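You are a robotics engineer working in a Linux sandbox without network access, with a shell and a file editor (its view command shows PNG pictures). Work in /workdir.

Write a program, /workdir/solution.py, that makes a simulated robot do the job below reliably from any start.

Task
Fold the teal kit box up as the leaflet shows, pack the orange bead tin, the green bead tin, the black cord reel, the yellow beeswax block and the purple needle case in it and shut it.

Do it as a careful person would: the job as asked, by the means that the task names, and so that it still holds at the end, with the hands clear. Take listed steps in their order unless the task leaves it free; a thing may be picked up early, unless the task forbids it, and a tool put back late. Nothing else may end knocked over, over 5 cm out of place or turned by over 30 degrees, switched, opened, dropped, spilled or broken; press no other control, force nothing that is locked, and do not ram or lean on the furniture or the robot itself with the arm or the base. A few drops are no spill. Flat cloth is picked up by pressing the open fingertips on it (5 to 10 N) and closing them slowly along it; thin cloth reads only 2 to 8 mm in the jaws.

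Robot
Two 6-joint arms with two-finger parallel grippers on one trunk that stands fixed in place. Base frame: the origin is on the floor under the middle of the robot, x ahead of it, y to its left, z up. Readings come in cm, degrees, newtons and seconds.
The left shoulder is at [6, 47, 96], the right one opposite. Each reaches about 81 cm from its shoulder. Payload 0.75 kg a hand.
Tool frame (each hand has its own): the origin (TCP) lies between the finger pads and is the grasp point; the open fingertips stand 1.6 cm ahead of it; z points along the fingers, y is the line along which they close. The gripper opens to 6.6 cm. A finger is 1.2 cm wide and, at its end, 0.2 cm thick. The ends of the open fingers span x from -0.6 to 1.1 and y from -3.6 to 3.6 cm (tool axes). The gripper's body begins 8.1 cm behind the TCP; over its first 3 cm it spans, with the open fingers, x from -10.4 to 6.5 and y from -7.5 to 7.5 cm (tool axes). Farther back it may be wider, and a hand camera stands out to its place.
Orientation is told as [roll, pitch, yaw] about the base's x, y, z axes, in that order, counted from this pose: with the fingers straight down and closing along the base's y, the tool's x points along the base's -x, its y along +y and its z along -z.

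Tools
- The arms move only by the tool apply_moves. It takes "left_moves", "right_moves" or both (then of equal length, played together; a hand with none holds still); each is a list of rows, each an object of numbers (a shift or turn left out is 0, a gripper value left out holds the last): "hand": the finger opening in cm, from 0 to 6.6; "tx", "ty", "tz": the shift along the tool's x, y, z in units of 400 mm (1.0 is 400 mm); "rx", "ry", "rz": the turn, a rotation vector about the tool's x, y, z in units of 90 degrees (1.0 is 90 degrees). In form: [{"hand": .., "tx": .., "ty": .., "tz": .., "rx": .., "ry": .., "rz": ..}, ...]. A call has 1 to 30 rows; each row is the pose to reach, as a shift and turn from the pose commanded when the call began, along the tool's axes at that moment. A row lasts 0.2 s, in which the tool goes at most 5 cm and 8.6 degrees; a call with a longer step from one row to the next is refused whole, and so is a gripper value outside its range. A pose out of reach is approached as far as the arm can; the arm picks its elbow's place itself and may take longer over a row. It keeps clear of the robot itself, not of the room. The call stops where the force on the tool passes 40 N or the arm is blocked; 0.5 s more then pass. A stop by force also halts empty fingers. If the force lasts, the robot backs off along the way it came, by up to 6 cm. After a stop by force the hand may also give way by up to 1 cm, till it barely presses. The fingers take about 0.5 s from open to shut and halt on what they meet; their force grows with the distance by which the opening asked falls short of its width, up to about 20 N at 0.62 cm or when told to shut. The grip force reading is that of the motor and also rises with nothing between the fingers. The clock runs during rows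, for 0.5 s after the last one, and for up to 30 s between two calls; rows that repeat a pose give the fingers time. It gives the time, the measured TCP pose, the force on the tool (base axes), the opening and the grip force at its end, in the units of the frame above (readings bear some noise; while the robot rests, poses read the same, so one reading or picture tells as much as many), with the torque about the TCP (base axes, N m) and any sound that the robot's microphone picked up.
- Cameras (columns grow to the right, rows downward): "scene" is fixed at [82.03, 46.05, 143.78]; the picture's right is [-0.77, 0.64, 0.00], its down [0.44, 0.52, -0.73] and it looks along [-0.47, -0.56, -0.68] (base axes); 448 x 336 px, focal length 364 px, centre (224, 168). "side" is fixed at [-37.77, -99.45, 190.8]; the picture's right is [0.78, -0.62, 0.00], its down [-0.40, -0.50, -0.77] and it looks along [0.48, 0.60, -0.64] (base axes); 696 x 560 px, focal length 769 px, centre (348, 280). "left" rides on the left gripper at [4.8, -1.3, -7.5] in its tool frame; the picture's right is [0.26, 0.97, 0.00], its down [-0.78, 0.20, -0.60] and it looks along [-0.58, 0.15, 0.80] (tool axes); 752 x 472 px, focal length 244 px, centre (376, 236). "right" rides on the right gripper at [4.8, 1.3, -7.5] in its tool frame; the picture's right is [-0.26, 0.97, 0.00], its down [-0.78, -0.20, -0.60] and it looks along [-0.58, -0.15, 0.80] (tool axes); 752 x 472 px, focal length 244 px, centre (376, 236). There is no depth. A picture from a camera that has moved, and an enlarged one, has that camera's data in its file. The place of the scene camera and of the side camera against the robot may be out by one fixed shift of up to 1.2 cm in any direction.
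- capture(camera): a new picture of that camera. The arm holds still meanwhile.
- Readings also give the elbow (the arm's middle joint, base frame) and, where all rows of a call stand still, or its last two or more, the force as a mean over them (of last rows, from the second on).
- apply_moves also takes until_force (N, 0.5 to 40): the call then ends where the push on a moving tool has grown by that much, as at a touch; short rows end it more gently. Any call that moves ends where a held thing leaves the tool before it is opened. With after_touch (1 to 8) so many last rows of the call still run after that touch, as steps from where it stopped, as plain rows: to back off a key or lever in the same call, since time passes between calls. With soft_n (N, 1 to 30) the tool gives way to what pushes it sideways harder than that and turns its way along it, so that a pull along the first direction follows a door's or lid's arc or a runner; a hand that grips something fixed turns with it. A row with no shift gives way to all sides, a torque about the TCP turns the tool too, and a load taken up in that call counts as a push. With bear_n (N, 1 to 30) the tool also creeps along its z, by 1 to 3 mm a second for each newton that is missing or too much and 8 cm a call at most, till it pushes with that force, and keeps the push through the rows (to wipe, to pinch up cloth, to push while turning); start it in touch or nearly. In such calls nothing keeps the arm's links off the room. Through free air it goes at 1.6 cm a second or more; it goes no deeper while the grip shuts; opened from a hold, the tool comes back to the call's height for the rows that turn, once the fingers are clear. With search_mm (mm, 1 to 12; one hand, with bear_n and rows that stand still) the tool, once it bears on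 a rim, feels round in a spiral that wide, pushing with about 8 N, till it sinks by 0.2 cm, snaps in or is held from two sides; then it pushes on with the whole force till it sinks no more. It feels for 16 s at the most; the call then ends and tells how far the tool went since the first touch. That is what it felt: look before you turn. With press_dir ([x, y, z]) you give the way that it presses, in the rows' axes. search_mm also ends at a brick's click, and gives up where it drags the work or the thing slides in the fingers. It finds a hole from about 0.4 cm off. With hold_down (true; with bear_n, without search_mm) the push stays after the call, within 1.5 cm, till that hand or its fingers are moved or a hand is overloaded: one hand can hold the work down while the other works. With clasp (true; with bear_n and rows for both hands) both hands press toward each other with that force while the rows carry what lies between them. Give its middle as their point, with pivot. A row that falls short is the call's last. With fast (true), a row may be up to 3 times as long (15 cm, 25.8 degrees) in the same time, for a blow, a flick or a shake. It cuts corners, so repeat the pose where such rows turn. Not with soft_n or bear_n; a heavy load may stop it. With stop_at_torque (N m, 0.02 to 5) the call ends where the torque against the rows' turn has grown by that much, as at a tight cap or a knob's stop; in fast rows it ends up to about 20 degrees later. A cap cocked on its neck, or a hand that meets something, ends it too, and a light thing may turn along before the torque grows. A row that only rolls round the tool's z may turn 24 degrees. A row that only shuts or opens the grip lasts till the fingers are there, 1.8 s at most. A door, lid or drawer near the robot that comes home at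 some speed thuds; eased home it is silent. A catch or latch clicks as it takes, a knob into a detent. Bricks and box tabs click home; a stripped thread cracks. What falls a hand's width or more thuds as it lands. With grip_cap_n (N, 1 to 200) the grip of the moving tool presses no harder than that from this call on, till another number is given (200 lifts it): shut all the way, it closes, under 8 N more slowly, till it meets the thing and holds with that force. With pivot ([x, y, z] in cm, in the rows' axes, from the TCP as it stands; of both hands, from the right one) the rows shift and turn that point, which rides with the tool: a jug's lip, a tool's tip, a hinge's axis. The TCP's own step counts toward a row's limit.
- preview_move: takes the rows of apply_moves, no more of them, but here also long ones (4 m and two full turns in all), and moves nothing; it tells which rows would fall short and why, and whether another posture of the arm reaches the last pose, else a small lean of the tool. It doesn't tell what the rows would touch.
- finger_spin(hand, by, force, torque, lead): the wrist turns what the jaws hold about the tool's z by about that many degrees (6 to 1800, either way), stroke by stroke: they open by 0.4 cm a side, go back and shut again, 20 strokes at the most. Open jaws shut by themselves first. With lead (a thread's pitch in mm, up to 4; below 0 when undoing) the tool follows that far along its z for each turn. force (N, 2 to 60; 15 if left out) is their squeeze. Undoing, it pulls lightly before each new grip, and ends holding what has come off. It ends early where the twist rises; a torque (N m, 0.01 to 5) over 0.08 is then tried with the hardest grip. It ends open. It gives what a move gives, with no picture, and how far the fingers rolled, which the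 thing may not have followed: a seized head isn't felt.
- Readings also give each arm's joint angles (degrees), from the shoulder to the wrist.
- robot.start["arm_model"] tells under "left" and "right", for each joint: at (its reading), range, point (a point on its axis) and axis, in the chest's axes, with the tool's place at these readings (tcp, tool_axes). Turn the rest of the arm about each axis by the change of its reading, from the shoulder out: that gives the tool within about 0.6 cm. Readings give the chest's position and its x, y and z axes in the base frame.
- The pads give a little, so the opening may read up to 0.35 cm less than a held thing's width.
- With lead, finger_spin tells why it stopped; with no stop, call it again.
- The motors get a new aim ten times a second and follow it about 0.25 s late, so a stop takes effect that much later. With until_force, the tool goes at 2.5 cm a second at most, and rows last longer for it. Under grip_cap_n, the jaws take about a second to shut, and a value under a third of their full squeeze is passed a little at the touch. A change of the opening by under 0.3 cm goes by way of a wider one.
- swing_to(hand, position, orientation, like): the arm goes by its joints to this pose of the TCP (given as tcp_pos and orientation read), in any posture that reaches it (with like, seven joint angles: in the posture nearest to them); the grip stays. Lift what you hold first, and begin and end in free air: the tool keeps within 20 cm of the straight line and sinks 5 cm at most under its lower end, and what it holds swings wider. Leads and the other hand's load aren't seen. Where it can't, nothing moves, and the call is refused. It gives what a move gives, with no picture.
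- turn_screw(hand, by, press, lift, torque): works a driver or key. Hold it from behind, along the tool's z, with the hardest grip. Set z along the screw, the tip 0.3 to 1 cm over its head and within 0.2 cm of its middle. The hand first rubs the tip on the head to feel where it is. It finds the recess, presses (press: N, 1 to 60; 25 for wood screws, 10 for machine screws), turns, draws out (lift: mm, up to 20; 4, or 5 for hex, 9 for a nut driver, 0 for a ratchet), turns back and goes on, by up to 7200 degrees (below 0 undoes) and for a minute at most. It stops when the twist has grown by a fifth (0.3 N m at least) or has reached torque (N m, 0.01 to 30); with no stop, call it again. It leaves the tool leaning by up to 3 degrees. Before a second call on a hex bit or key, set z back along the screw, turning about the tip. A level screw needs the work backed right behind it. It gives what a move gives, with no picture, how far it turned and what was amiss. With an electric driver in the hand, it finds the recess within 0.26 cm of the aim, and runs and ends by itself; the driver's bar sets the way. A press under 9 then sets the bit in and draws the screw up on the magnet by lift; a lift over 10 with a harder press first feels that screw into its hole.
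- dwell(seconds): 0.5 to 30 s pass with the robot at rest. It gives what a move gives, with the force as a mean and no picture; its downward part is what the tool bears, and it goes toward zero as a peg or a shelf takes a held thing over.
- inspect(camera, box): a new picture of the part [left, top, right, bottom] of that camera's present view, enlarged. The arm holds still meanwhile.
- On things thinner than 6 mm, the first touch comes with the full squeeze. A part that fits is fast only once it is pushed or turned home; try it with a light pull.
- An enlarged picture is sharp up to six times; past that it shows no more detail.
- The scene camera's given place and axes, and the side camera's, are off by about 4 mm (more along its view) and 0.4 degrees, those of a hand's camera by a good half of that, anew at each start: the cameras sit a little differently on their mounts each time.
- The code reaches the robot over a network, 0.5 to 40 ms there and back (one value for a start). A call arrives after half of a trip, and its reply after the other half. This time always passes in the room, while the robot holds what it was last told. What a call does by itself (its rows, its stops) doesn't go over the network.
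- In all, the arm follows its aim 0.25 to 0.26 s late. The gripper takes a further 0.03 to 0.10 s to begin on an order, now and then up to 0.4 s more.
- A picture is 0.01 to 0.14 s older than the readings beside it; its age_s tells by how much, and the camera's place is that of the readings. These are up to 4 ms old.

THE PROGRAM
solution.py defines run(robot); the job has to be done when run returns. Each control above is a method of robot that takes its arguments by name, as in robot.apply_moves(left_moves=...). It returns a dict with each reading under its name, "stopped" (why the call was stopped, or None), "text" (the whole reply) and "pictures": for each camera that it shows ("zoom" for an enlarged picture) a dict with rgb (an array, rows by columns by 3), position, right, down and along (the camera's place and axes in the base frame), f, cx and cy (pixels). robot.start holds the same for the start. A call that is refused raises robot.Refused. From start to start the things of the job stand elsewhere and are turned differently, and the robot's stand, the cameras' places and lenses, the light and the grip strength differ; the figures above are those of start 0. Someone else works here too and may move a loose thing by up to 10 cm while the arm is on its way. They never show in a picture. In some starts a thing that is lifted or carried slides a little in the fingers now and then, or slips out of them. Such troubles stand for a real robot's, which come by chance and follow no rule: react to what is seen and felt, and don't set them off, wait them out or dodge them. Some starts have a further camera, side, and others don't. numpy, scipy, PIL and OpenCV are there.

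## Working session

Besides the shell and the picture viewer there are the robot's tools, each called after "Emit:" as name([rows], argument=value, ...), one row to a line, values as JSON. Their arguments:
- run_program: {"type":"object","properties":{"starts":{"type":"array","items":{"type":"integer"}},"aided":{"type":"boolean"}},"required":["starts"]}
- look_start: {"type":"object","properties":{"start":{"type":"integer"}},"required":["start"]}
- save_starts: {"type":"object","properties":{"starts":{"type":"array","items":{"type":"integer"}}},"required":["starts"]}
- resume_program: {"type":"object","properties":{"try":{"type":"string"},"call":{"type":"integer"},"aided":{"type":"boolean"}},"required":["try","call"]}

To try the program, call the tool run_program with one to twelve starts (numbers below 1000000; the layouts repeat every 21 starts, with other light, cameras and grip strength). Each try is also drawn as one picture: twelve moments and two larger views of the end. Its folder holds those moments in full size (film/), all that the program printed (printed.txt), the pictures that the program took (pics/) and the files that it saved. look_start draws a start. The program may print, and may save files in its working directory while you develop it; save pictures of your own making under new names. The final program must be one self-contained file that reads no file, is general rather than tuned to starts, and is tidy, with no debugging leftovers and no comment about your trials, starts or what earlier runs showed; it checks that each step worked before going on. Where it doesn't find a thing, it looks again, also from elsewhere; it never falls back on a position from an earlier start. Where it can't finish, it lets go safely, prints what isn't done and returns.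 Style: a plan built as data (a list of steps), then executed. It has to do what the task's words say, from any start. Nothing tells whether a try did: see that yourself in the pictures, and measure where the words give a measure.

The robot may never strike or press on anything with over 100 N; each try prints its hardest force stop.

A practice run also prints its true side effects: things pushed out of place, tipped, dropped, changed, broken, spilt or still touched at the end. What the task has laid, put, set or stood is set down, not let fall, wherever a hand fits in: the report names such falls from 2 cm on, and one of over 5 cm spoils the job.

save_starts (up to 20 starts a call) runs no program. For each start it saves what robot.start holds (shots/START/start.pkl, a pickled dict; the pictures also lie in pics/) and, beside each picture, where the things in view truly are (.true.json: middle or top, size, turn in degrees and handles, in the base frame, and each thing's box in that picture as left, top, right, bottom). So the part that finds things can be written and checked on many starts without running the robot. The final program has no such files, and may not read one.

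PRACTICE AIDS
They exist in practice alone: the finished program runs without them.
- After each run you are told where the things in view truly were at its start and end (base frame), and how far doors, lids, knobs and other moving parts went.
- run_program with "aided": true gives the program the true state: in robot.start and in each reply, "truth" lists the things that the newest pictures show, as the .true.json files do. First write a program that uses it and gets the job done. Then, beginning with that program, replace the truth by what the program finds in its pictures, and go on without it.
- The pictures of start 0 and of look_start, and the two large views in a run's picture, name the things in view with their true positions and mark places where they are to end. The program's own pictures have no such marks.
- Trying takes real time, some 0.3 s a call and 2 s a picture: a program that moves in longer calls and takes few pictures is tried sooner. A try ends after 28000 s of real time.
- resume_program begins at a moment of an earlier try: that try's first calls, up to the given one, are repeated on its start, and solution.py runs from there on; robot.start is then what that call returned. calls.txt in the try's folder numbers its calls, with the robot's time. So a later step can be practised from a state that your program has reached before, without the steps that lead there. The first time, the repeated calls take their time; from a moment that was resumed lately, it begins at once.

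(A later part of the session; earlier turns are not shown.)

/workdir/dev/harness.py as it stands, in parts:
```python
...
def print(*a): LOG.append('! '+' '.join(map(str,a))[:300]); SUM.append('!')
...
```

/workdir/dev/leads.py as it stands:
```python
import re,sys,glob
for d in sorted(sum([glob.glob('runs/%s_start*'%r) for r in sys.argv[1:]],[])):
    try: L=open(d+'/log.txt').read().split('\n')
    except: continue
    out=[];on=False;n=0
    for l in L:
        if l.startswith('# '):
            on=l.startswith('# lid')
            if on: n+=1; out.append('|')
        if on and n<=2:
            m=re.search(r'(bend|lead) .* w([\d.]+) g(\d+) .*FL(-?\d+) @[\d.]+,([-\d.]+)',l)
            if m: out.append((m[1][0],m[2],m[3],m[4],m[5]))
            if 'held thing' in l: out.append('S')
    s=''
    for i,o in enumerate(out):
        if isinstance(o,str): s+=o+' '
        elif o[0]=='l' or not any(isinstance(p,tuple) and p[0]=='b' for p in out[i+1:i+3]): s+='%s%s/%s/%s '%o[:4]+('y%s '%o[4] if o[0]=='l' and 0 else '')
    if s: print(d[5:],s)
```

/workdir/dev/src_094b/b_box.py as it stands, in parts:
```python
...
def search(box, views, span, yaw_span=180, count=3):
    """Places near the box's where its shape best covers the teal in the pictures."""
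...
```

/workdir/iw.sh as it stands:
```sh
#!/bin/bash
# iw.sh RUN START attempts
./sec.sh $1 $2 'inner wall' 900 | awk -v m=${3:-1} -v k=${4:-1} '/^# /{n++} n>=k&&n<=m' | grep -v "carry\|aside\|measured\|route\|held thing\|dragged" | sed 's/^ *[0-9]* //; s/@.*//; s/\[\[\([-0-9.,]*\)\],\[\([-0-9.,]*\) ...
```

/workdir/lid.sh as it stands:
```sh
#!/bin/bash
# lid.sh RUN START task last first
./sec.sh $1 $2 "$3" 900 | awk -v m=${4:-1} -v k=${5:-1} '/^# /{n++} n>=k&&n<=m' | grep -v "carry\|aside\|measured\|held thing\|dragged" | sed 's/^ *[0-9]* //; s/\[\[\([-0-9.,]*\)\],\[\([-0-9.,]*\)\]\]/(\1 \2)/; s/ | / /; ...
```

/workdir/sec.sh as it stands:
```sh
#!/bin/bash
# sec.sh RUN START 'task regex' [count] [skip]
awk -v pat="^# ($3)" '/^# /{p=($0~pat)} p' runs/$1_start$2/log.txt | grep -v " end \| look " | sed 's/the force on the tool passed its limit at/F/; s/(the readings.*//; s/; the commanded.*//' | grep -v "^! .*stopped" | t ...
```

```bash
cd /workdir && cp -r src dev/src_098; python3 dev/leads.py 098 | cut -c1-220; ./lid.sh 098 35 'lid' 2 | cut -c1-150 | head -44; echo; ./sec.sh 098 27 'back wall' 70 | cut -c1-170
```

```text
098_start21 | b2.29/4/133 l2.26/3/137 l2.26/3/136 l2.26/4/136 l2.26/4/135 
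098_start22 | b2.68/1/114 l2.73/2/125 l2.75/2/124 l2.75/2/123 l2.75/4/122 
098_start25 | b2.46/2/118 l2.48/2/126 l2.51/3/126 l2.53/3/125 l2.53/3/124 
098_start27 | b2.46/2/94 S l1.48/1/72 | b2.40/2/102 l1.98/2/94 S l0.00/21/62 | | | | 
098_start28 | b2.42/2/128 l2.45/2/134 l2.47/3/133 l2.47/3/132 l2.47/3/131 
098_start29 | b2.43/2/122 l2.46/3/129 l2.46/2/129 l2.48/3/129 l2.48/3/128 
098_start30 | b2.48/2/121 l2.47/2/129 l2.48/2/128 l2.48/3/128 l2.48/3/128 
098_start31 | b2.30/2/123 l2.30/3/132 l2.30/2/132 l2.34/2/131 l2.34/3/131 
098_start32 | b2.24/2/134 l2.13/3/139 l2.13/3/138 l2.13/2/138 l2.13/3/138 
098_start35 | b2.34/2/126 l2.42/3/128 l2.38/3/128 l1.61/8/146 | b2.34/3/138 l2.31/2/125 l2.31/2/120 l2.27/2/117 l2.27/2/114 | | | | 
# lid call 821 t=1365
route [34.0,16.0,0.0] 2.5 7.8 1 w6.5 g0 F-5/1 BW40 LID-0 FL50 @33.6,3.0,-32
hold [-0.1,0.1,0.0] 18.4 w3.5 g0 F18/-2 BW40 LID-0 FL50 @33.7,15.8,-1
over (-5.0,18.0 -0.2,13.5) w6.5 g0 F4/18 BW40 LID6 FL50 @33.7,15.8,-1
bend (-2.7,17.1 -0.2,14.0) w3.9 g0 F-4/18 BW40 LID7 FL67 @33.7,15.8,-1
bend (-3.1,17.0 -0.2,14.2) w3.9 g0 F-3/18 BW40 LID7 FL71 @33.7,15.8,-1
bend (-3.1,16.4 -0.2,14.2) w3.6 g0 F-3/18 BW40 LID8 FL82 @33.7,15.8,-1
bend (-3.3,15.9 -0.3,14.0) w3.6 g0 F3/18 BW40 LID8 FL90 @33.7,15.8,-1
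bend (-2.9,15.3 -0.4,13.9) w2.8 g1 F4/18 BW40 LID8 FL108 @33.7,15.8,-1
bend (-2.1,14.8 -0.1,13.6) w2.3 g2 F6/19 BW40 LID8 FL126 @33.7,15.8,-1
gentle (-2.1,14.8 -0.1,13.6) w2.3 g2 F6/18 BW40 LID8 FL126 @33.7,15.8,-1
lead 126 (-7.5,11.7 -5.1,11.8) w2.4 g3 F3/17 BW40 LID34 FL128 @33.7,15.8,-1
lead 144 (-9.4,9.0 -7.2,9.8) w2.3 g3 F2/19 BW40 LID52 FL128 @33.7,15.8,-1
lead 158 (-9.9,6.7 -8.6,7.6) w1.6 g8 F3/-4 BW40 LID68 FL146 @33.6,15.8,-1
! lid: the lid doesn't follow the fingers
= est BW46 LID38 FL78 LS90 LF90 LB103 LW98 RS90 RF90 RB103 RW102 @33.6,15.1,3
= tru BW49 LID36 FL81 LS89 LF90 LB102 LW99 RS89 RF90 RB102 RW103 @33.4,15.1,2
# lid call 875 t=1441
hold [-0.0,-0.0,-0.1] 20.7 w3.4 g0 F21/3 BW49 LID36 FL81 @33.4,15.1,2
over (-2.3,17.0 2.4,12.4) w6.6 g0 F2/19 BW49 LID38 FL81 @33.4,15.2,2
bend (-0.6,15.6 2.3,13.0) w3.9 g0 F-5/20 BW49 LID41 FL82 @33.4,15.2,2
bend (-0.7,15.0 2.1,12.8) w3.6 g1 F-3/20 BW49 LID42 FL93 @33.4,15.2,2
bend (-0.7,14.6 2.2,12.7) w3.6 g1 F3/19 BW49 LID43 FL98 @33.4,15.2,2
bend (-0.4,13.9 2.3,12.3) w3.2 g1 F1/20 BW49 LID49 FL110 @33.4,15.2,2
bend (-0.1,13.5 2.2,12.1) w2.8 g3 F4/20 BW49 LID45 FL124 @33.4,15.2,2
bend (0.2,13.2 2.2,12.0) w2.3 g3 F3/19 BW49 LID44 FL138 @33.4,15.2,2
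gentle (0.3,13.2 2.2,12.0) w2.3 g3 F3/19 BW49 LID44 FL138 @33.4,15.2,2
lead 126 (-6.4,11.6 -4.1,11.7) w2.3 g2 F0/19 BW49 LID51 FL125 @33.4,15.2,3
lead 144 (-9.3,9.0 -7.1,9.8) w2.3 g2 F2/20 BW49 LID57 FL120 @33.4,15.2,3
lead 158 (-10.4,6.7 -8.5,7.9) w2.2 g2 F2/-4 BW49 LID68 FL117 @33.4,15.2,3
lead 168 (-10.5,4.8 -8.9,6.4) w2.2 g2 F3/-4 BW49 LID79 FL114 @33.4,15.3,2
home (-11.7,4.8 -8.9,5.6) w2.9 g0 F-2/-4 BW49 LID85 FL92 @33.6,15.0,3
home (-12.7,5.0 -9.1,5.1) w3.6 g0 F-3/-2 BW49 LID86 FL92 @33.6,15.1,3
home (-12.8,5.3 -9.3,4.5) w3.6 g0 F-1/-3 BW49 LID89 FL90 @33.6,15.1,3
pressed (-12.5,4.7 -8.9,4.0) w3.6 g0 F3/-3 BW49 LID95 FL85 @33.5,15.1,3
= est BW50 LID57 FL80 LS90 LF90 LB102 LW96 RS90 RF90 RB103 RW103 @33.9,15.2,4
= tru BW52 LID56 FL82 LS90 LF90 LB102 LW99 RS90 RF90 RB91 RW103 @33.5,15.0,4

# back wall call 568 t=1000
  568 aside orange bead tin 264 w6.57 g0 F-3/-0 | BW-0 LID-0 FL68 @35.2,9.8,-21 t0
  570 measured left [31.5,55.34,-150.0] [31.1,55.59,180.0] [31.5,-2.16,-150.0] w6.57 g0 F-2/1 | BW-0 LID-0 FL68 @35.2,9.8,-21 t0
  576 carry 3.58 0.00 [-0.08,-0.07,-0.08] 0 w3.58 g10 F3/0 | BW-0 LID-0 FL68 @35.2,9.8,-21 t0
  579 carry 3.58 0.00 [0.37,0.07,0.3] 1.30 w3.58 g9 F-5/-0 | BW-0 LID-0 FL68 @35.2,9.8,-21 t0
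  582 carry 3.58 0.00 [-0.02,0.05,-0.01] 5.56 w3.58 g10 F1/-0 | BW-0 LID-0 FL68 @35.2,9.8,-21 t0
  583 carry 3.58 0.00 [0.02,0.08,0.07] 5.56 w3.58 g10 F1/-0 | BW-0 LID-0 FL68 @35.2,9.8,-21 t0
  587 aside black cord reel 264 w6.58 g0 F-4/0 | BW-0 LID-0 FL68 @35.2,9.8,-21 t0
  590 measured left [31.5,62.84,-75.0] [31.35,62.59,180.0] [49.0,7.84,-60.0] w6.58 g0 F1/0 | BW-0 LID-0 FL68 @35.2,9.8,-21 t0
  594 carry 2.71 0.00 [0.06,-0.25,-0.14] 0 w2.71 g10 F3/1 | BW-0 LID-0 FL68 @35.2,9.8,-21 t0
  597 carry 2.71 0.00 [0.09,0.15,0.17] 1.30 w2.71 g10 F-3/0 | BW-0 LID-0 FL68 @35.2,9.8,-21 t0
  599 carry 2.71 0.00 [0.03,-0.02,-0.01] 5.39 w2.71 g10 F2/1 | BW-0 LID-0 FL68 @35.2,9.8,-21 t0
  600 carry 2.71 0.00 [0.13,-0.01,0.14] 5.39 w2.71 g10 F2/0 | BW-0 LID-0 FL68 @35.2,9.8,-21 t0
  616 hold [-0.18,-0.08,-0.27] 20.40 w3.49 g0 F20/-0 | BW-0 LID-0 FL68 @35.2,9.8,-21 t0
  619 grip [[16.77,1.81],[16.94,1.75]] w0.18 g33 F3/20 | BW-0 LID-0 FL69 @35.2,9.8,-21 t0
  620 lift [13.05,78.11,0.6] [[16.16,5.76],[16.33,5.72]] w0.18 g32 F-6/20 | BW-0 LID4 FL64 @35.2,9.8,-20 t2
  621 lift [28.39,89.03,0.6] [[14.82,10.05],[15.0,10.05]] w0.18 g33 F-5/17 | BW-0 LID6 FL65 @35.2,9.8,-21 t9
  622 lift [43.74,99.96,0.6] [[12.44,13.68],[12.64,13.72]] w0.20 g33 F-2/18 | BW-0 LID14 FL61 @35.2,9.8,-21 t11
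  623 lift [59.08,110.88,0.6] [[8.45,16.17],[8.63,16.24]] w0.20 g33 F1/17 | BW-0 LID36 FL50 @35.2,9.8,-21 t9
  624 lift [79.54,125.44,0.6] [[2.2,18.06],[2.35,18.17]] w0.18 g32 F-1/19 | BW-0 LID55 FL36 @35.3,9.7,-21 t10
  625 lift [100.0,140.0,0.6] [[-4.26,17.75],[-4.15,17.89]] w0.18 g33 F-1/18 | BW-0 LID60 FL25 @35.3,9.8,-21 t11
  626 raised [[-4.33,17.79],[-4.21,17.93]] w0.18 g33 F0/18 | BW-0 LID60 FL24 @35.4,9.8,-21 t11
= est FW90 WT83 IW96 BW13 LID28 FL50 LS90 LF90 LB103 LW99 RS90 RF90 RB103 RW97 @35.5,9.1,-21
= tru FW89 WT95 IW84 BW15 LID27 FL50 LS90 LF90 LB102 LW99 RS90 RF90 RB103 RW97 @35.1,9.0,-21 t0
# back wall call 635 t=1103
  643 hold [-0.03,-0.41,-0.47] 20.30 w3.49 g0 F20/3 | BW15 LID27 FL50 @35.1,9.0,-21 t0
  646 grip [[13.3,10.88],[13.48,10.89]] w0.18 g33 F2/19 | BW15 LID24 FL52 @35.1,9.0,-21 t0
  647 lift [42.23,97.44,0.6] [[11.84,13.25],[12.02,13.27]] w0.18 g34 F-6/20 | BW15 LID23 FL50 @35.1,9.2,-21 t3
  648 lift [52.43,104.95,0.6] [[9.72,15.04],[9.9,15.09]] w0.18 g33 F-1/19 | BW15 LID30 FL46 @35.2,9.3,-21 t4
  649 lift [62.62,112.46,0.6] [[7.01,16.6],[7.17,16.67]] w0.18 g33 F-0/19 | BW15 LID36 FL42 @35.2,9.3,-21 t5
  650 lift [72.82,119.97,0.6] [[4.0,17.61],[4.16,17.7]] w0.18 g33 F-1/19 | BW15 LID43 FL37 @35.3,9.4,-22 t6
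  651 lift [86.41,129.98,0.6] [[-0.06,18.17],[0.08,18.29]] w0.18 g32 F0/19 | BW15 LID51 FL30 @35.3,9.5,-21 t8
  652 lift [100.0,140.0,0.6] [[-4.34,17.78],[-4.23,17.92]] w0.18 g32 F-0/19 | BW15 LID56 FL23 @35.4,9.5,-21 t10
  653 raised [[-4.38,17.77],[-4.27,17.91]] w0.18 g33 F0/18 | BW15 LID56 FL23 @35.4,9.6,-21 t10
= est FW90 WT83 IW96 BW19 LID32 FL44 LS90 LF90 LB103 LW99 RS90 RF90 RB103 RW97 @35.8,9.5,-21
= tru FW89 WT94 IW85 BW22 LID29 FL45 LS90 LF90 LB102 LW99 RS90 RF90 RB103 RW97 @35.3,9.4,-21 t0
# back wall call 662 t=1147
  668 hold [-0.14,-0.16,-0.37] 20.30 w3.49 g0 F20/2 | BW22 LID29 FL45 @35.3,9.4,-21 t0
  671 grip [[11.59,12.83],[11.77,12.85]] w0.18 g33 F2/18 | BW22 LID28 FL46 @35.3,9.4,-21 t0
  672 lift [49.99,100.94,0.6] [[10.21,14.62],[10.39,14.66]] w0.18 g33 F-1/18 | BW22 LID27 FL45 @35.4,9.6,-21 t2
  673 lift [58.81,107.83,0.6] [[8.09,16.03],[8.26,16.08]] w0.18 g33 F-1/18 | BW22 LID31 FL42 @35.4,9.7,-21 t3
  674 lift [67.64,114.73,0.6] [[5.51,17.17],[5.68,17.24]] w0.18 g33 F-2/19 | BW22 LID36 FL39 @35.4,9.7,-21 t4
  675 lift [76.47,121.62,0.6] [[3.02,17.76],[3.18,17.86]] w0.18 g33 F-2/18 | BW22 LID40 FL36 @35.4,9.8,-21 t4
  676 lift [88.23,130.81,0.6] [[-0.66,18.11],[-0.53,18.22]] w0.18 g33 F-2/19 | BW22 LID46 FL31 @35.5,9.8,-21 t6
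  677 lift [100.0,140.0,0.6] [[-4.33,17.73],[-4.21,17.87]] w0.18 g33 F-1/19 | BW22 LID51 FL25 @35.6,9.9,-21 t8
  678 raised [[-4.31,17.79],[-4.19,17.92]] w0.18 g33 F-0/18 | BW22 LID51 FL25 @35.6,10.0,-21 t8
= est FW90 WT83 IW96 BW23 LID33 FL44 LS90 LF90 LB102 LW99 RS90 RF90 RB103 RW97 @36.1,10.0,-21
= tru FW89 WT94 IW85 BW26 LID30 FL45 LS90 LF90 LB102 LW99 RS90 RF90 RB102 RW97 @35.6,9.9,-21 t0
```

```bash
cd /workdir && ./sec.sh 098 33 'wall top|front wall' 40 | cut -c1-170; ./iw.sh 098 33 2 | cut -c1-150 | head -70
```

```text
# wall top call 177 t=318
  177 route [34.0,28.0,20.0] 2.32 11.37 1 w6.60 g0 F-3/-0 | FW1 WT-0 IW-0 @42.9,24.7,81 t0
  194 shut [[-1.62,0.28],[4.5,0.03]] w6.12 g10 F20/-0 | FW-0 WT0 IW-0 @33.8,27.8,19 t0
  195 tilt [[-1.61,0.3],[4.18,1.78]] w5.97 g10 F22/0 | FW-0 WT12 IW12 @33.8,27.8,19 t0
  198 shut [[-1.24,0.28],[4.66,0.03]] w5.90 g10 F23/0 | FW-0 WT1 IW-0 @33.8,27.7,19 t0
  STOP stopped in row 23 (left hand): F 40 N 
= est WT12 IW2 FL-2 LS85 LF74 LB74 RS79 RF77 RB80 RW-2 @33.1,28.9,20
= tru WT5 IW13 LS85 LF73 LB74 RS79 RF76 RB79 @33.5,28.6,19 t0
# wall top call 204 t=376
  212 shut [[-1.62,0.27],[4.38,0.04]] w6.00 g10 F21/-1 | FW-0 WT5 IW13 @33.4,28.8,19 t0
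  213 tilt [[-1.56,0.39],[2.23,3.78]] w5.08 g0 F30/-0 | FW0 WT26 IW52 @33.4,28.8,19 t0
= est WT23 IW9 FL-2 LS85 LF74 LB74 RS79 RF78 RB80 RW-2 @32.9,29.1,20
= tru WT9 IW25 LS85 LF73 LB74 RS79 RF76 RB79 @33.3,28.9,19 t0
# wall top call 218 t=404
  223 shut [[-2.21,0.25],[3.09,0.17]] w5.30 g4 F22/0 | FW-0 WT14 IW35 @33.3,28.9,19 t0
  225 stroke 2.22 [[-1.79,0.39],[-0.41,1.63]] w1.85 g0 F27/0 | FW-0 WT17 IW120 @33.3,28.8,19 t0
= est WT69 IW5 FL-2 LS85 LF75 LB74 RS79 RF78 RB79 RW-2 @32.7,29.0,20
= tru WT11 IW66 LS85 LF73 LB74 RS79 RF76 RB79 @33.1,28.9,19 t0
# front wall call 230 t=428
  230 route [40.0,14.0,140.0] 2.00 74.31 1 w6.60 g0 F-3/0 | FW0 WT11 IW66 @33.1,28.9,19 t0
  230 aside orange bead tin 384 w6.60 g0 F-3/0 | FW0 WT11 IW66 @33.1,28.9,19 t0
  232 measured left [27.12,4.0,-86.8] [26.76,4.23,56.31] [59.0,40.06,-45.0] w6.60 g0 F2/-0 | FW0 WT11 IW66 @33.1,28.9,19 t0
  235 carry 3.55 0.00 [-0.24,0.24,-0.37] 0 w3.55 g10 F3/-0 | FW0 WT11 IW66 @33.1,28.9,19 t0
  238 carry 3.55 0.00 [0.17,-0.11,0.15] 1.30 w3.55 g10 F2/-0 | FW0 WT11 IW66 @33.1,28.9,19 t0
  240 carry 3.55 0.00 [0.0,0.1,-0.0] 5.93 w3.55 g10 F-4/-0 | FW0 WT11 IW66 @33.1,28.9,19 t0
  242 carry 3.48 0.00 [-0.03,0.13,-0.06] 5.93 w3.48 g10 F0/-1 | FW0 WT11 IW66 @33.1,28.9,19 t0
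  246 aside purple needle case 96 w6.58 g0 F-4/1 | FW0 WT11 IW66 @33.1,28.9,19 t0
  248 measured left [37.89,2.63,84.09] [37.8,2.42,83.99] [51.5,42.56,90.0] w6.58 g0 F2/-1 | FW0 WT11 IW66 @33.1,28.9,19 t0
  251 carry 1.95 0.00 [-0.17,-0.0,-0.35] 0 w1.95 g10 F2/-1 | FW0 WT11 IW66 @33.1,28.9,19 t0
  252 carry 1.95 0.00 [-0.11,-0.02,-0.16] 1.49 w1.95 g9 F-4/-0 | FW0 WT11 IW66 @33.1,28.9,19 t0
  254 carry 1.95 0.00 [0.01,-0.02,0.0] 5.93 w1.95 g9 F-3/-0 | FW0 WT11 IW66 @33.1,28.9,19 t0
  255 carry 1.95 0.00 [0.02,-0.03,-0.02] 5.93 w1.95 g10 F2/1 | FW0 WT11 IW66 @33.1,28.9,19 t0
  259 aside black cord reel 312 w6.60 g0 F-2/-0 | FW0 WT11 IW66 @33.1,28.9,19 t0
  261 measured left [38.09,-4.94,-85.65] [37.92,-5.21,135.0] [59.0,45.06,75.0] w6.60 g0 F1/-1 | FW0 WT11 IW66 @33.1,28.9,19 t0
  264 carry 2.90 0.00 [-0.24,-0.12,-0.23] 0 w2.90 g9 F2/1 | FW0 WT11 IW66 @33.1,28.9,19 t0
  267 carry 2.90 0.00 [0.17,0.13,-0.0] 1.30 w2.90 g10 F-4/-1 | FW0 WT11 IW66 @33.1,28.9,19 t0
  269 carry 2.90 0.00 [-0.14,-0.04,0.1] 3.92 w2.90 g10 F1/0 | FW0 WT11 IW66 @33.1,28.9,19 t0
  270 carry 2.90 0.00 [0.12,0.1,0.09] 3.68 w2.90 g10 F2/-0 | FW0 WT11 IW66 @33.1,28.9,19 t0
  276 route [36.0,4.0,-180.0] 2.98 44.91 1 w6.60 g0 F2/-1 | FW0 WT11 IW66 @33.1,28.9,19 t0
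  291 hold [-0.26,-0.27,-0.31] 24.00 w3.50 g0 F24/2 | FW0 WT11 IW66 @35.7,3.9,179 t0
# inner wall call 305 t=555
hold [-0.3,-0.2,-0.3] 21.3 w3.5 g0 F21/1 FW34 WT10 IW61 
upright (-3.8,8.6 0.2,3.4) w6.6 g0 F-4/22 FW88 WT10 IW60 
closer (-2.8,6.9 0.2,3.0) w4.9 g0 F4/22 FW88 WT10 IW60 
roll 163.5 3 (-3.3,5.6 0.2,2.9) w4.5 g0 F-4/23 FW87 WT14 IW75 
roll 174.1 3 (-3.6,5.0 0.2,2.7) w4.6 g3 F7/22 FW90 WT13 IW80 
roll 179.0 6 (-3.7,4.8 0.3,2.6) w4.6 g3 F10/21 FW91 WT13 IW84 
roll 183.3 9 (-3.7,4.5 0.4,2.5) w4.6 g2 F16/22 FW91 WT14 IW86 
roll 193.3 9 (-3.5,4.0 0.2,2.2) w4.2 g4 F17/21 FW91 WT13 IW96 
roll 201.3 12 (-3.4,3.6 0.5,2.0) w4.2 g3 F18/21 FW91 WT17 IW100 
roll 211.2 12 (-3.1,3.1 0.1,1.9) w3.5 g4 F21/22 FW91 WT21 IW105 
roll 221.4 12 (-2.7,2.7 0.1,1.8) w3.0 g15 F21/21 FW89 WT26 IW109 
roll 232.9 12 (-2.3,2.2 0.1,1.6) w2.5 g13 F21/22 FW89 WT32 IW114 
narrow (-2.2,1.0 0.2,0.8) w2.5 g8 F13/20 FW89 WT39 IW116 
squeeze (-0.8,0.3 0.1,0.4) w0.9 g26 F7/20 FW91 WT55 IW123 
ease (-0.7,0.4 0.1,0.3) w0.9 g8 F-6/21 FW91 WT57 IW121 
rock (-0.6,0.3 0.2,0.4) w0.9 g7 F14/20 FW91 WT59 IW120 
ease (-0.7,0.4 0.2,0.3) w0.9 g6 F-7/20 FW91 WT59 IW120 
rock (-0.6,0.3 0.2,0.4) w0.9 g7 F13/20 FW91 WT60 IW119 
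ease (-0.6,0.3 0.2,0.3) w0.9 g6 F-9/20 FW91 WT60 IW120 
rock (-0.6,0.3 0.2,0.3) w0.9 g7 F14/20 FW91 WT60 IW119 
ease (-0.6,0.4 0.2,0.3) w0.9 g6 F-9/20 FW91 WT60 IW119 
rock (-0.6,0.3 0.3,0.4) w0.9 g7 F13/19 FW91 WT60 IW119 
ease (-0.6,0.3 0.3,0.3) w0.9 g6 F-8/21 FW91 WT60 IW119 
rock (-0.5,0.3 0.3,0.4) w0.9 g7 F13/18 FW91 WT60 IW119 
ease (-0.5,0.4 0.3,0.3) w0.9 g6 F-8/20 FW91 WT60 IW119 
rock (-0.4,0.3 0.3,0.3) w0.8 g15 F24/20 FW91 WT60 IW119 
ease (-0.5,0.3 0.3,0.3) w0.8 g14 F-2/20 FW91 WT60 IW119 
rock (-0.5,0.3 0.3,0.3) w0.9 g15 F24/19 FW91 WT60 IW119 
ease (-0.5,0.3 0.3,0.3) w0.8 g14 F-0/21 FW91 WT60 IW119 
rock (-0.4,0.3 0.4,0.3) w0.9 g11 F26/19 FW91 WT60 IW119 
ease (-0.5,0.3 0.3,0.3) w0.9 g7 F-6/20 FW91 WT60 IW119 
rock (-0.5,0.3 0.4,0.3) w0.9 g8 F25/18 FW91 WT60 IW119 
ease (-0.5,0.3 0.3,0.3) w0.9 g7 F-8/20 FW91 WT60 IW119 
rock (-0.5,0.3 0.3,0.4) w0.8 g16 F24/20 FW91 WT60 IW119 
ease (-0.5,0.4 0.3,0.3) w0.8 g16 F-0/20 FW91 WT60 IW119 
rock (-0.5,0.3 0.3,0.3) w0.9 g16 F24/17 FW91 WT60 IW119 
ease (-0.5,0.3 0.3,0.3) w0.8 g16 F-1/20 FW91 WT60 IW119 
rock (-0.4,0.3 0.3,0.4) w0.8 g16 F24/20 FW91 WT60 IW119 
STOP stopped in row 2 (left hand): F 51 N 
= est FW50 WT36 IW70 FL3 LS84 LF92 LB60 RS85 RF95 RB70 RW-4 
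= tru FW51 WT34 IW71 LS84 LF82 LB58 RS85 RF83 RB68 
# inner wall call 373 t=660
hold [-0.2,-0.2,-0.3] 23.0 w3.5 g0 F23/1 FW51 WT34 IW71 
upright (-3.8,8.6 0.2,3.4) w6.6 g0 F-6/24 FW89 WT33 IW71 
closer (-2.8,7.1 0.1,3.2) w4.9 g0 F5/23 FW90 WT33 IW71 
roll 173.0 3 (-3.0,5.0 0.6,2.4) w4.5 g1 F-7/25 FW78 WT34 IW72 
roll 197.2 3 (-3.2,3.8 0.8,1.8) w4.5 g1 F4/24 FW80 WT35 IW85 
roll 219.2 3 (-2.7,2.8 0.6,1.6) w3.6 g2 F-3/25 FW84 WT38 IW95 
roll 237.5 3 (-1.8,2.6 0.5,2.0) w2.4 g4 F2/25 FW87 WT43 IW104 
narrow (-2.2,0.8 0.5,0.6) w2.8 g1 F3/24 FW88 WT45 IW107 
squeeze (-0.3,0.4 0.4,0.4) w0.8 g31 F4/24 FW91 WT57 IW122 
ease (-0.4,0.5 0.4,0.4) w0.9 g8 F-9/24 FW91 WT59 IW120 
rock (-0.3,0.4 0.5,0.5) w0.9 g7 F9/22 FW91 WT60 IW119 
ease (-0.4,0.4 0.4,0.4) w0.9 g7 F-11/23 FW91 WT60 IW119 
rock (-0.3,0.3 0.5,0.4) w0.9 g6 F8/24 FW91 WT60 IW119 
ease (-0.3,0.4 0.5,0.4) w0.9 g7 F-10/23 FW91 WT60 IW119 
rock (-0.2,0.3 0.6,0.4) w0.9 g6 F5/22 FW91 WT60 IW119 
ease (-0.3,0.5 0.5,0.4) w0.9 g6 F-10/23 FW91 WT60 IW119 
rock (-0.2,0.3 0.6,0.4) w0.9 g6 F7/20 FW91 WT60 IW119 
ease (-0.3,0.4 0.5,0.4) w0.9 g7 F-11/22 FW91 WT60 IW119 
rock (-0.2,0.3 0.6,0.4) w0.9 g7 F8/21 FW91 WT60 IW119 
ease (-0.3,0.5 0.6,0.4) w0.9 g7 F-11/23 FW91 WT60 IW119 
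rock (-0.2,0.9 0.6,0.9) w0.9 g17 F26/20 FW91 WT60 IW119 
ease (-0.2,0.9 0.6,0.9) w0.8 g16 F-6/22 FW91 WT60 IW119 
rock (-0.2,0.7 0.6,0.8) w0.9 g16 F25/20 FW91 WT61 IW119 
ease (-0.2,0.8 0.6,0.8) w0.8 g16 F-10/22 FW91 WT60 IW119 
rock (-0.2,0.3 0.6,0.4) w0.8 g22 F17/21 FW91 WT60 IW119 
ease (-0.2,0.4 0.6,0.4) w0.8 g22 F-13/22 FW91 WT60 IW120 
rock (-0.2,0.3 0.6,0.3) w0.8 g22 F17/19 FW91 WT60 IW119 
```

```bash
cd /workdir && grep -n "gentle\|lead 1" runs/098_start35/log.txt | head -4 | cut -c1-100; sed -n 858,872p runs/098_start35/calls.txt | cut -c1-260; python3 - <<'E'
import glob,re
for d in sorted(glob.glob('runs/09[58]_start*')):
    L=open(d+'/log.txt').read().split('\n'); out=[];on=False
    for l in L:
        if l.startswith('# '): on=l.startswith('# back wall')
        if on:
            m=re.search(r' hold \[(.*?)\] (\S+)',l)
            if m: out.append('H'+m[1]+' '+m[2][:2])
            m=re.search(r' lift \[(\d+).*LID(-?\d+) FL(\d+) @(\S+) t(\d+)',l)
            if m: out.append('%s:L%s,t%s'%(m[1],m[2],m[5])); p=m[4]
            if l.startswith('= tru'): out.append(' '.join(re.findall(r'(?:BW|LID)-?\d+',l))+' '+l.split('@')[-1][:-3]+' |')
    print(d[5:].replace('_start',' '),' '.join(out)[:210])
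E
```

```text
410:  858 gentle [[-2.15,14.84],[-0.14,13.64]] w2.34 g2 F6/18 | BW40 LID8 FL126 @33.7,15.8,-1 t0
411:  861 lead 126 [[-7.56,11.77],[-5.14,11.86]] w2.42 g3 F3/17 | BW40 LID34 FL128 @33.7,15.8,-1 t0
412:  862 lead 144 [[-9.47,9.07],[-7.24,9.89]] w2.38 g3 F2/19 | BW40 LID52 FL128 @33.7,15.8,-1 t0
413:  864 lead 158 [[-9.97,6.79],[-8.63,7.68]] w1.61 g8 F3/-4 | BW40 LID68 FL146 @33.6,15.8,-1 t0
858 1416.6 s apply_moves
859 1418.9 s apply_moves
860 1419.8 s apply_moves
861 1419.8 s capture
862 1422.0 s apply_moves
863 1424.6 s apply_moves
864 1426.8 s apply_moves
865 1428.7 s apply_moves
866 1429.8 s apply_moves
867 1431.1 s apply_moves
868 1432.4 s apply_moves
869 1433.4 s apply_moves
870 1435.0 s apply_moves
871 1437.1 s swing_to
872 1438.9 s swing_to
095 11 H0.07,-0.1,-0.14 19 15:L6,t2 31:L11,t4 52:L13,t5 73:L12,t4 100:L9,t4 BW41 43.3,15.3,-2 |
095 15 H-0.01,-0.24,-0.17 20 16:L3,t5 31:L10,t7 52:L15,t6 73:L13,t4 100:L9,t4 BW39 34.3,10.9,-11 |
095 17 H-0.19,-0.38,-0.39 22 15:L7,t1 31:L11,t4 52:L12,t4 73:L12,t3 100:L10,t5 BW42 36.0,8.1,-21 |
095 24 H-0.12,-0.25,-0.35 22 16:L7,t1 31:L11,t2 52:L12,t4 73:L11,t3 100:L10,t4 BW40 35.5,5.6,-39 |
095 29 H-0.17,-0.19,-0.28 19 16:L7,t1 31:L11,t3 52:L12,t4 73:L12,t3 100:L10,t4 BW41 34.0,4.1,-30 |
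095 31  57.0,37.6,107 |  57.0,37.6,107 | H-0.03,-0.08,-0.07 22 15:L7,t1 31:L11,t4 52:L12,t4 73:L12,t3 100:L9,t4 BW40 39.6,16.1,-11 |
095 33 H0.15,0.01,-0.28 19 16:L5,t3 31:L12,t5 52:L12,t5 73:L12,t4 100:L9,t3 BW39 38.1,5.3,-41 |
095 34 H-0.36,-0.26,-0.2 18 15:L6,t3 31:L11,t4 52:L13,t3 73:L12,t3 100:L11,t4 BW42 33.9,12.9,-10 |
095 35 H-0.05,-0.06,-0.03 23 16:L5,t4 32:L11,t6 52:L14,t5 73:L13,t5 100:L9,t3 BW38 33.5,3.1,-32 |
095 39 H-0.26,-0.16,-0.5 20 16:L7,t1 31:L11,t4 52:L13,t3 73:L12,t3 100:L10,t4 BW42 38.3,10.5,-20 |
095 40 
098 21 H0.33,-0.28,-0.08 21 12:L4,t2 27:L10,t5 43:L14,t4 58:L14,t3 79:L11,t3 100:L11,t4 BW41 34.0,20.1,0 |
098 22 H-0.32,-0.12,-0.61 19 12:L6,t1 28:L11,t3 43:L12,t5 58:L12,t5 79:L11,t5 100:L10,t5 BW40 36.3,5.4,-40 |
098 25 H-0.06,0.02,-0.11 20 12:L3,t4 28:L9,t6 43:L14,t7 58:L14,t5 79:L11,t4 100:L9,t4 BW38 35.6,12.8,-10 |
098 27 H-0.18,-0.08,-0.27 20 13:L4,t2 28:L6,t9 43:L14,t11 59:L36,t9 79:L55,t10 100:L60,t11 BW15 LID27 35.1,9.0,-21 | H-0.03,-0.41,-0.47 20 42:L23,t3 52:L30,t4 62:L36,t5 72:L43,t6 86:L51,t8 100:L56,t10 BW22 LID29 35.3,
098 28 H0.05,-0.26,-0.3 18 13:L4,t2 28:L11,t4 43:L14,t4 59:L14,t4 79:L11,t3 100:L11,t3 BW42 34.9,12.6,-10 |
098 29 H-0.01,-0.3,-0.2 19 13:L6,t1 28:L11,t3 43:L11,t4 59:L12,t4 79:L11,t3 100:L9,t4 BW39 33.9,4.4,-30 |
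098 30 H-0.03,0.04,-0.09 21 13:L4,t3 28:L7,t8 43:L13,t9 59:L13,t8 79:L13,t5 100:L10,t4 BW36 37.8,5.7,-40 |
098 31 H-0.06,0.03,-0.04 21 13:L3,t5 28:L8,t7 43:L13,t8 59:L15,t6 79:L12,t4 100:L9,t4 BW39 39.7,15.7,-10 |
098 32 H-0.11,0.02,-0.27 20 13:L2,t5 28:L8,t7 43:L15,t7 59:L16,t5 79:L15,t3 100:L13,t3 BW38 LID3 37.9,14.9,-1 |
098 33 
098 35 H-0.25,-0.05,-0.03 26 13:L6,t0 28:L11,t2 43:L11,t4 59:L11,t4 79:L11,t4 100:L11,t5 BW42 34.0,4.3,-31 |
```

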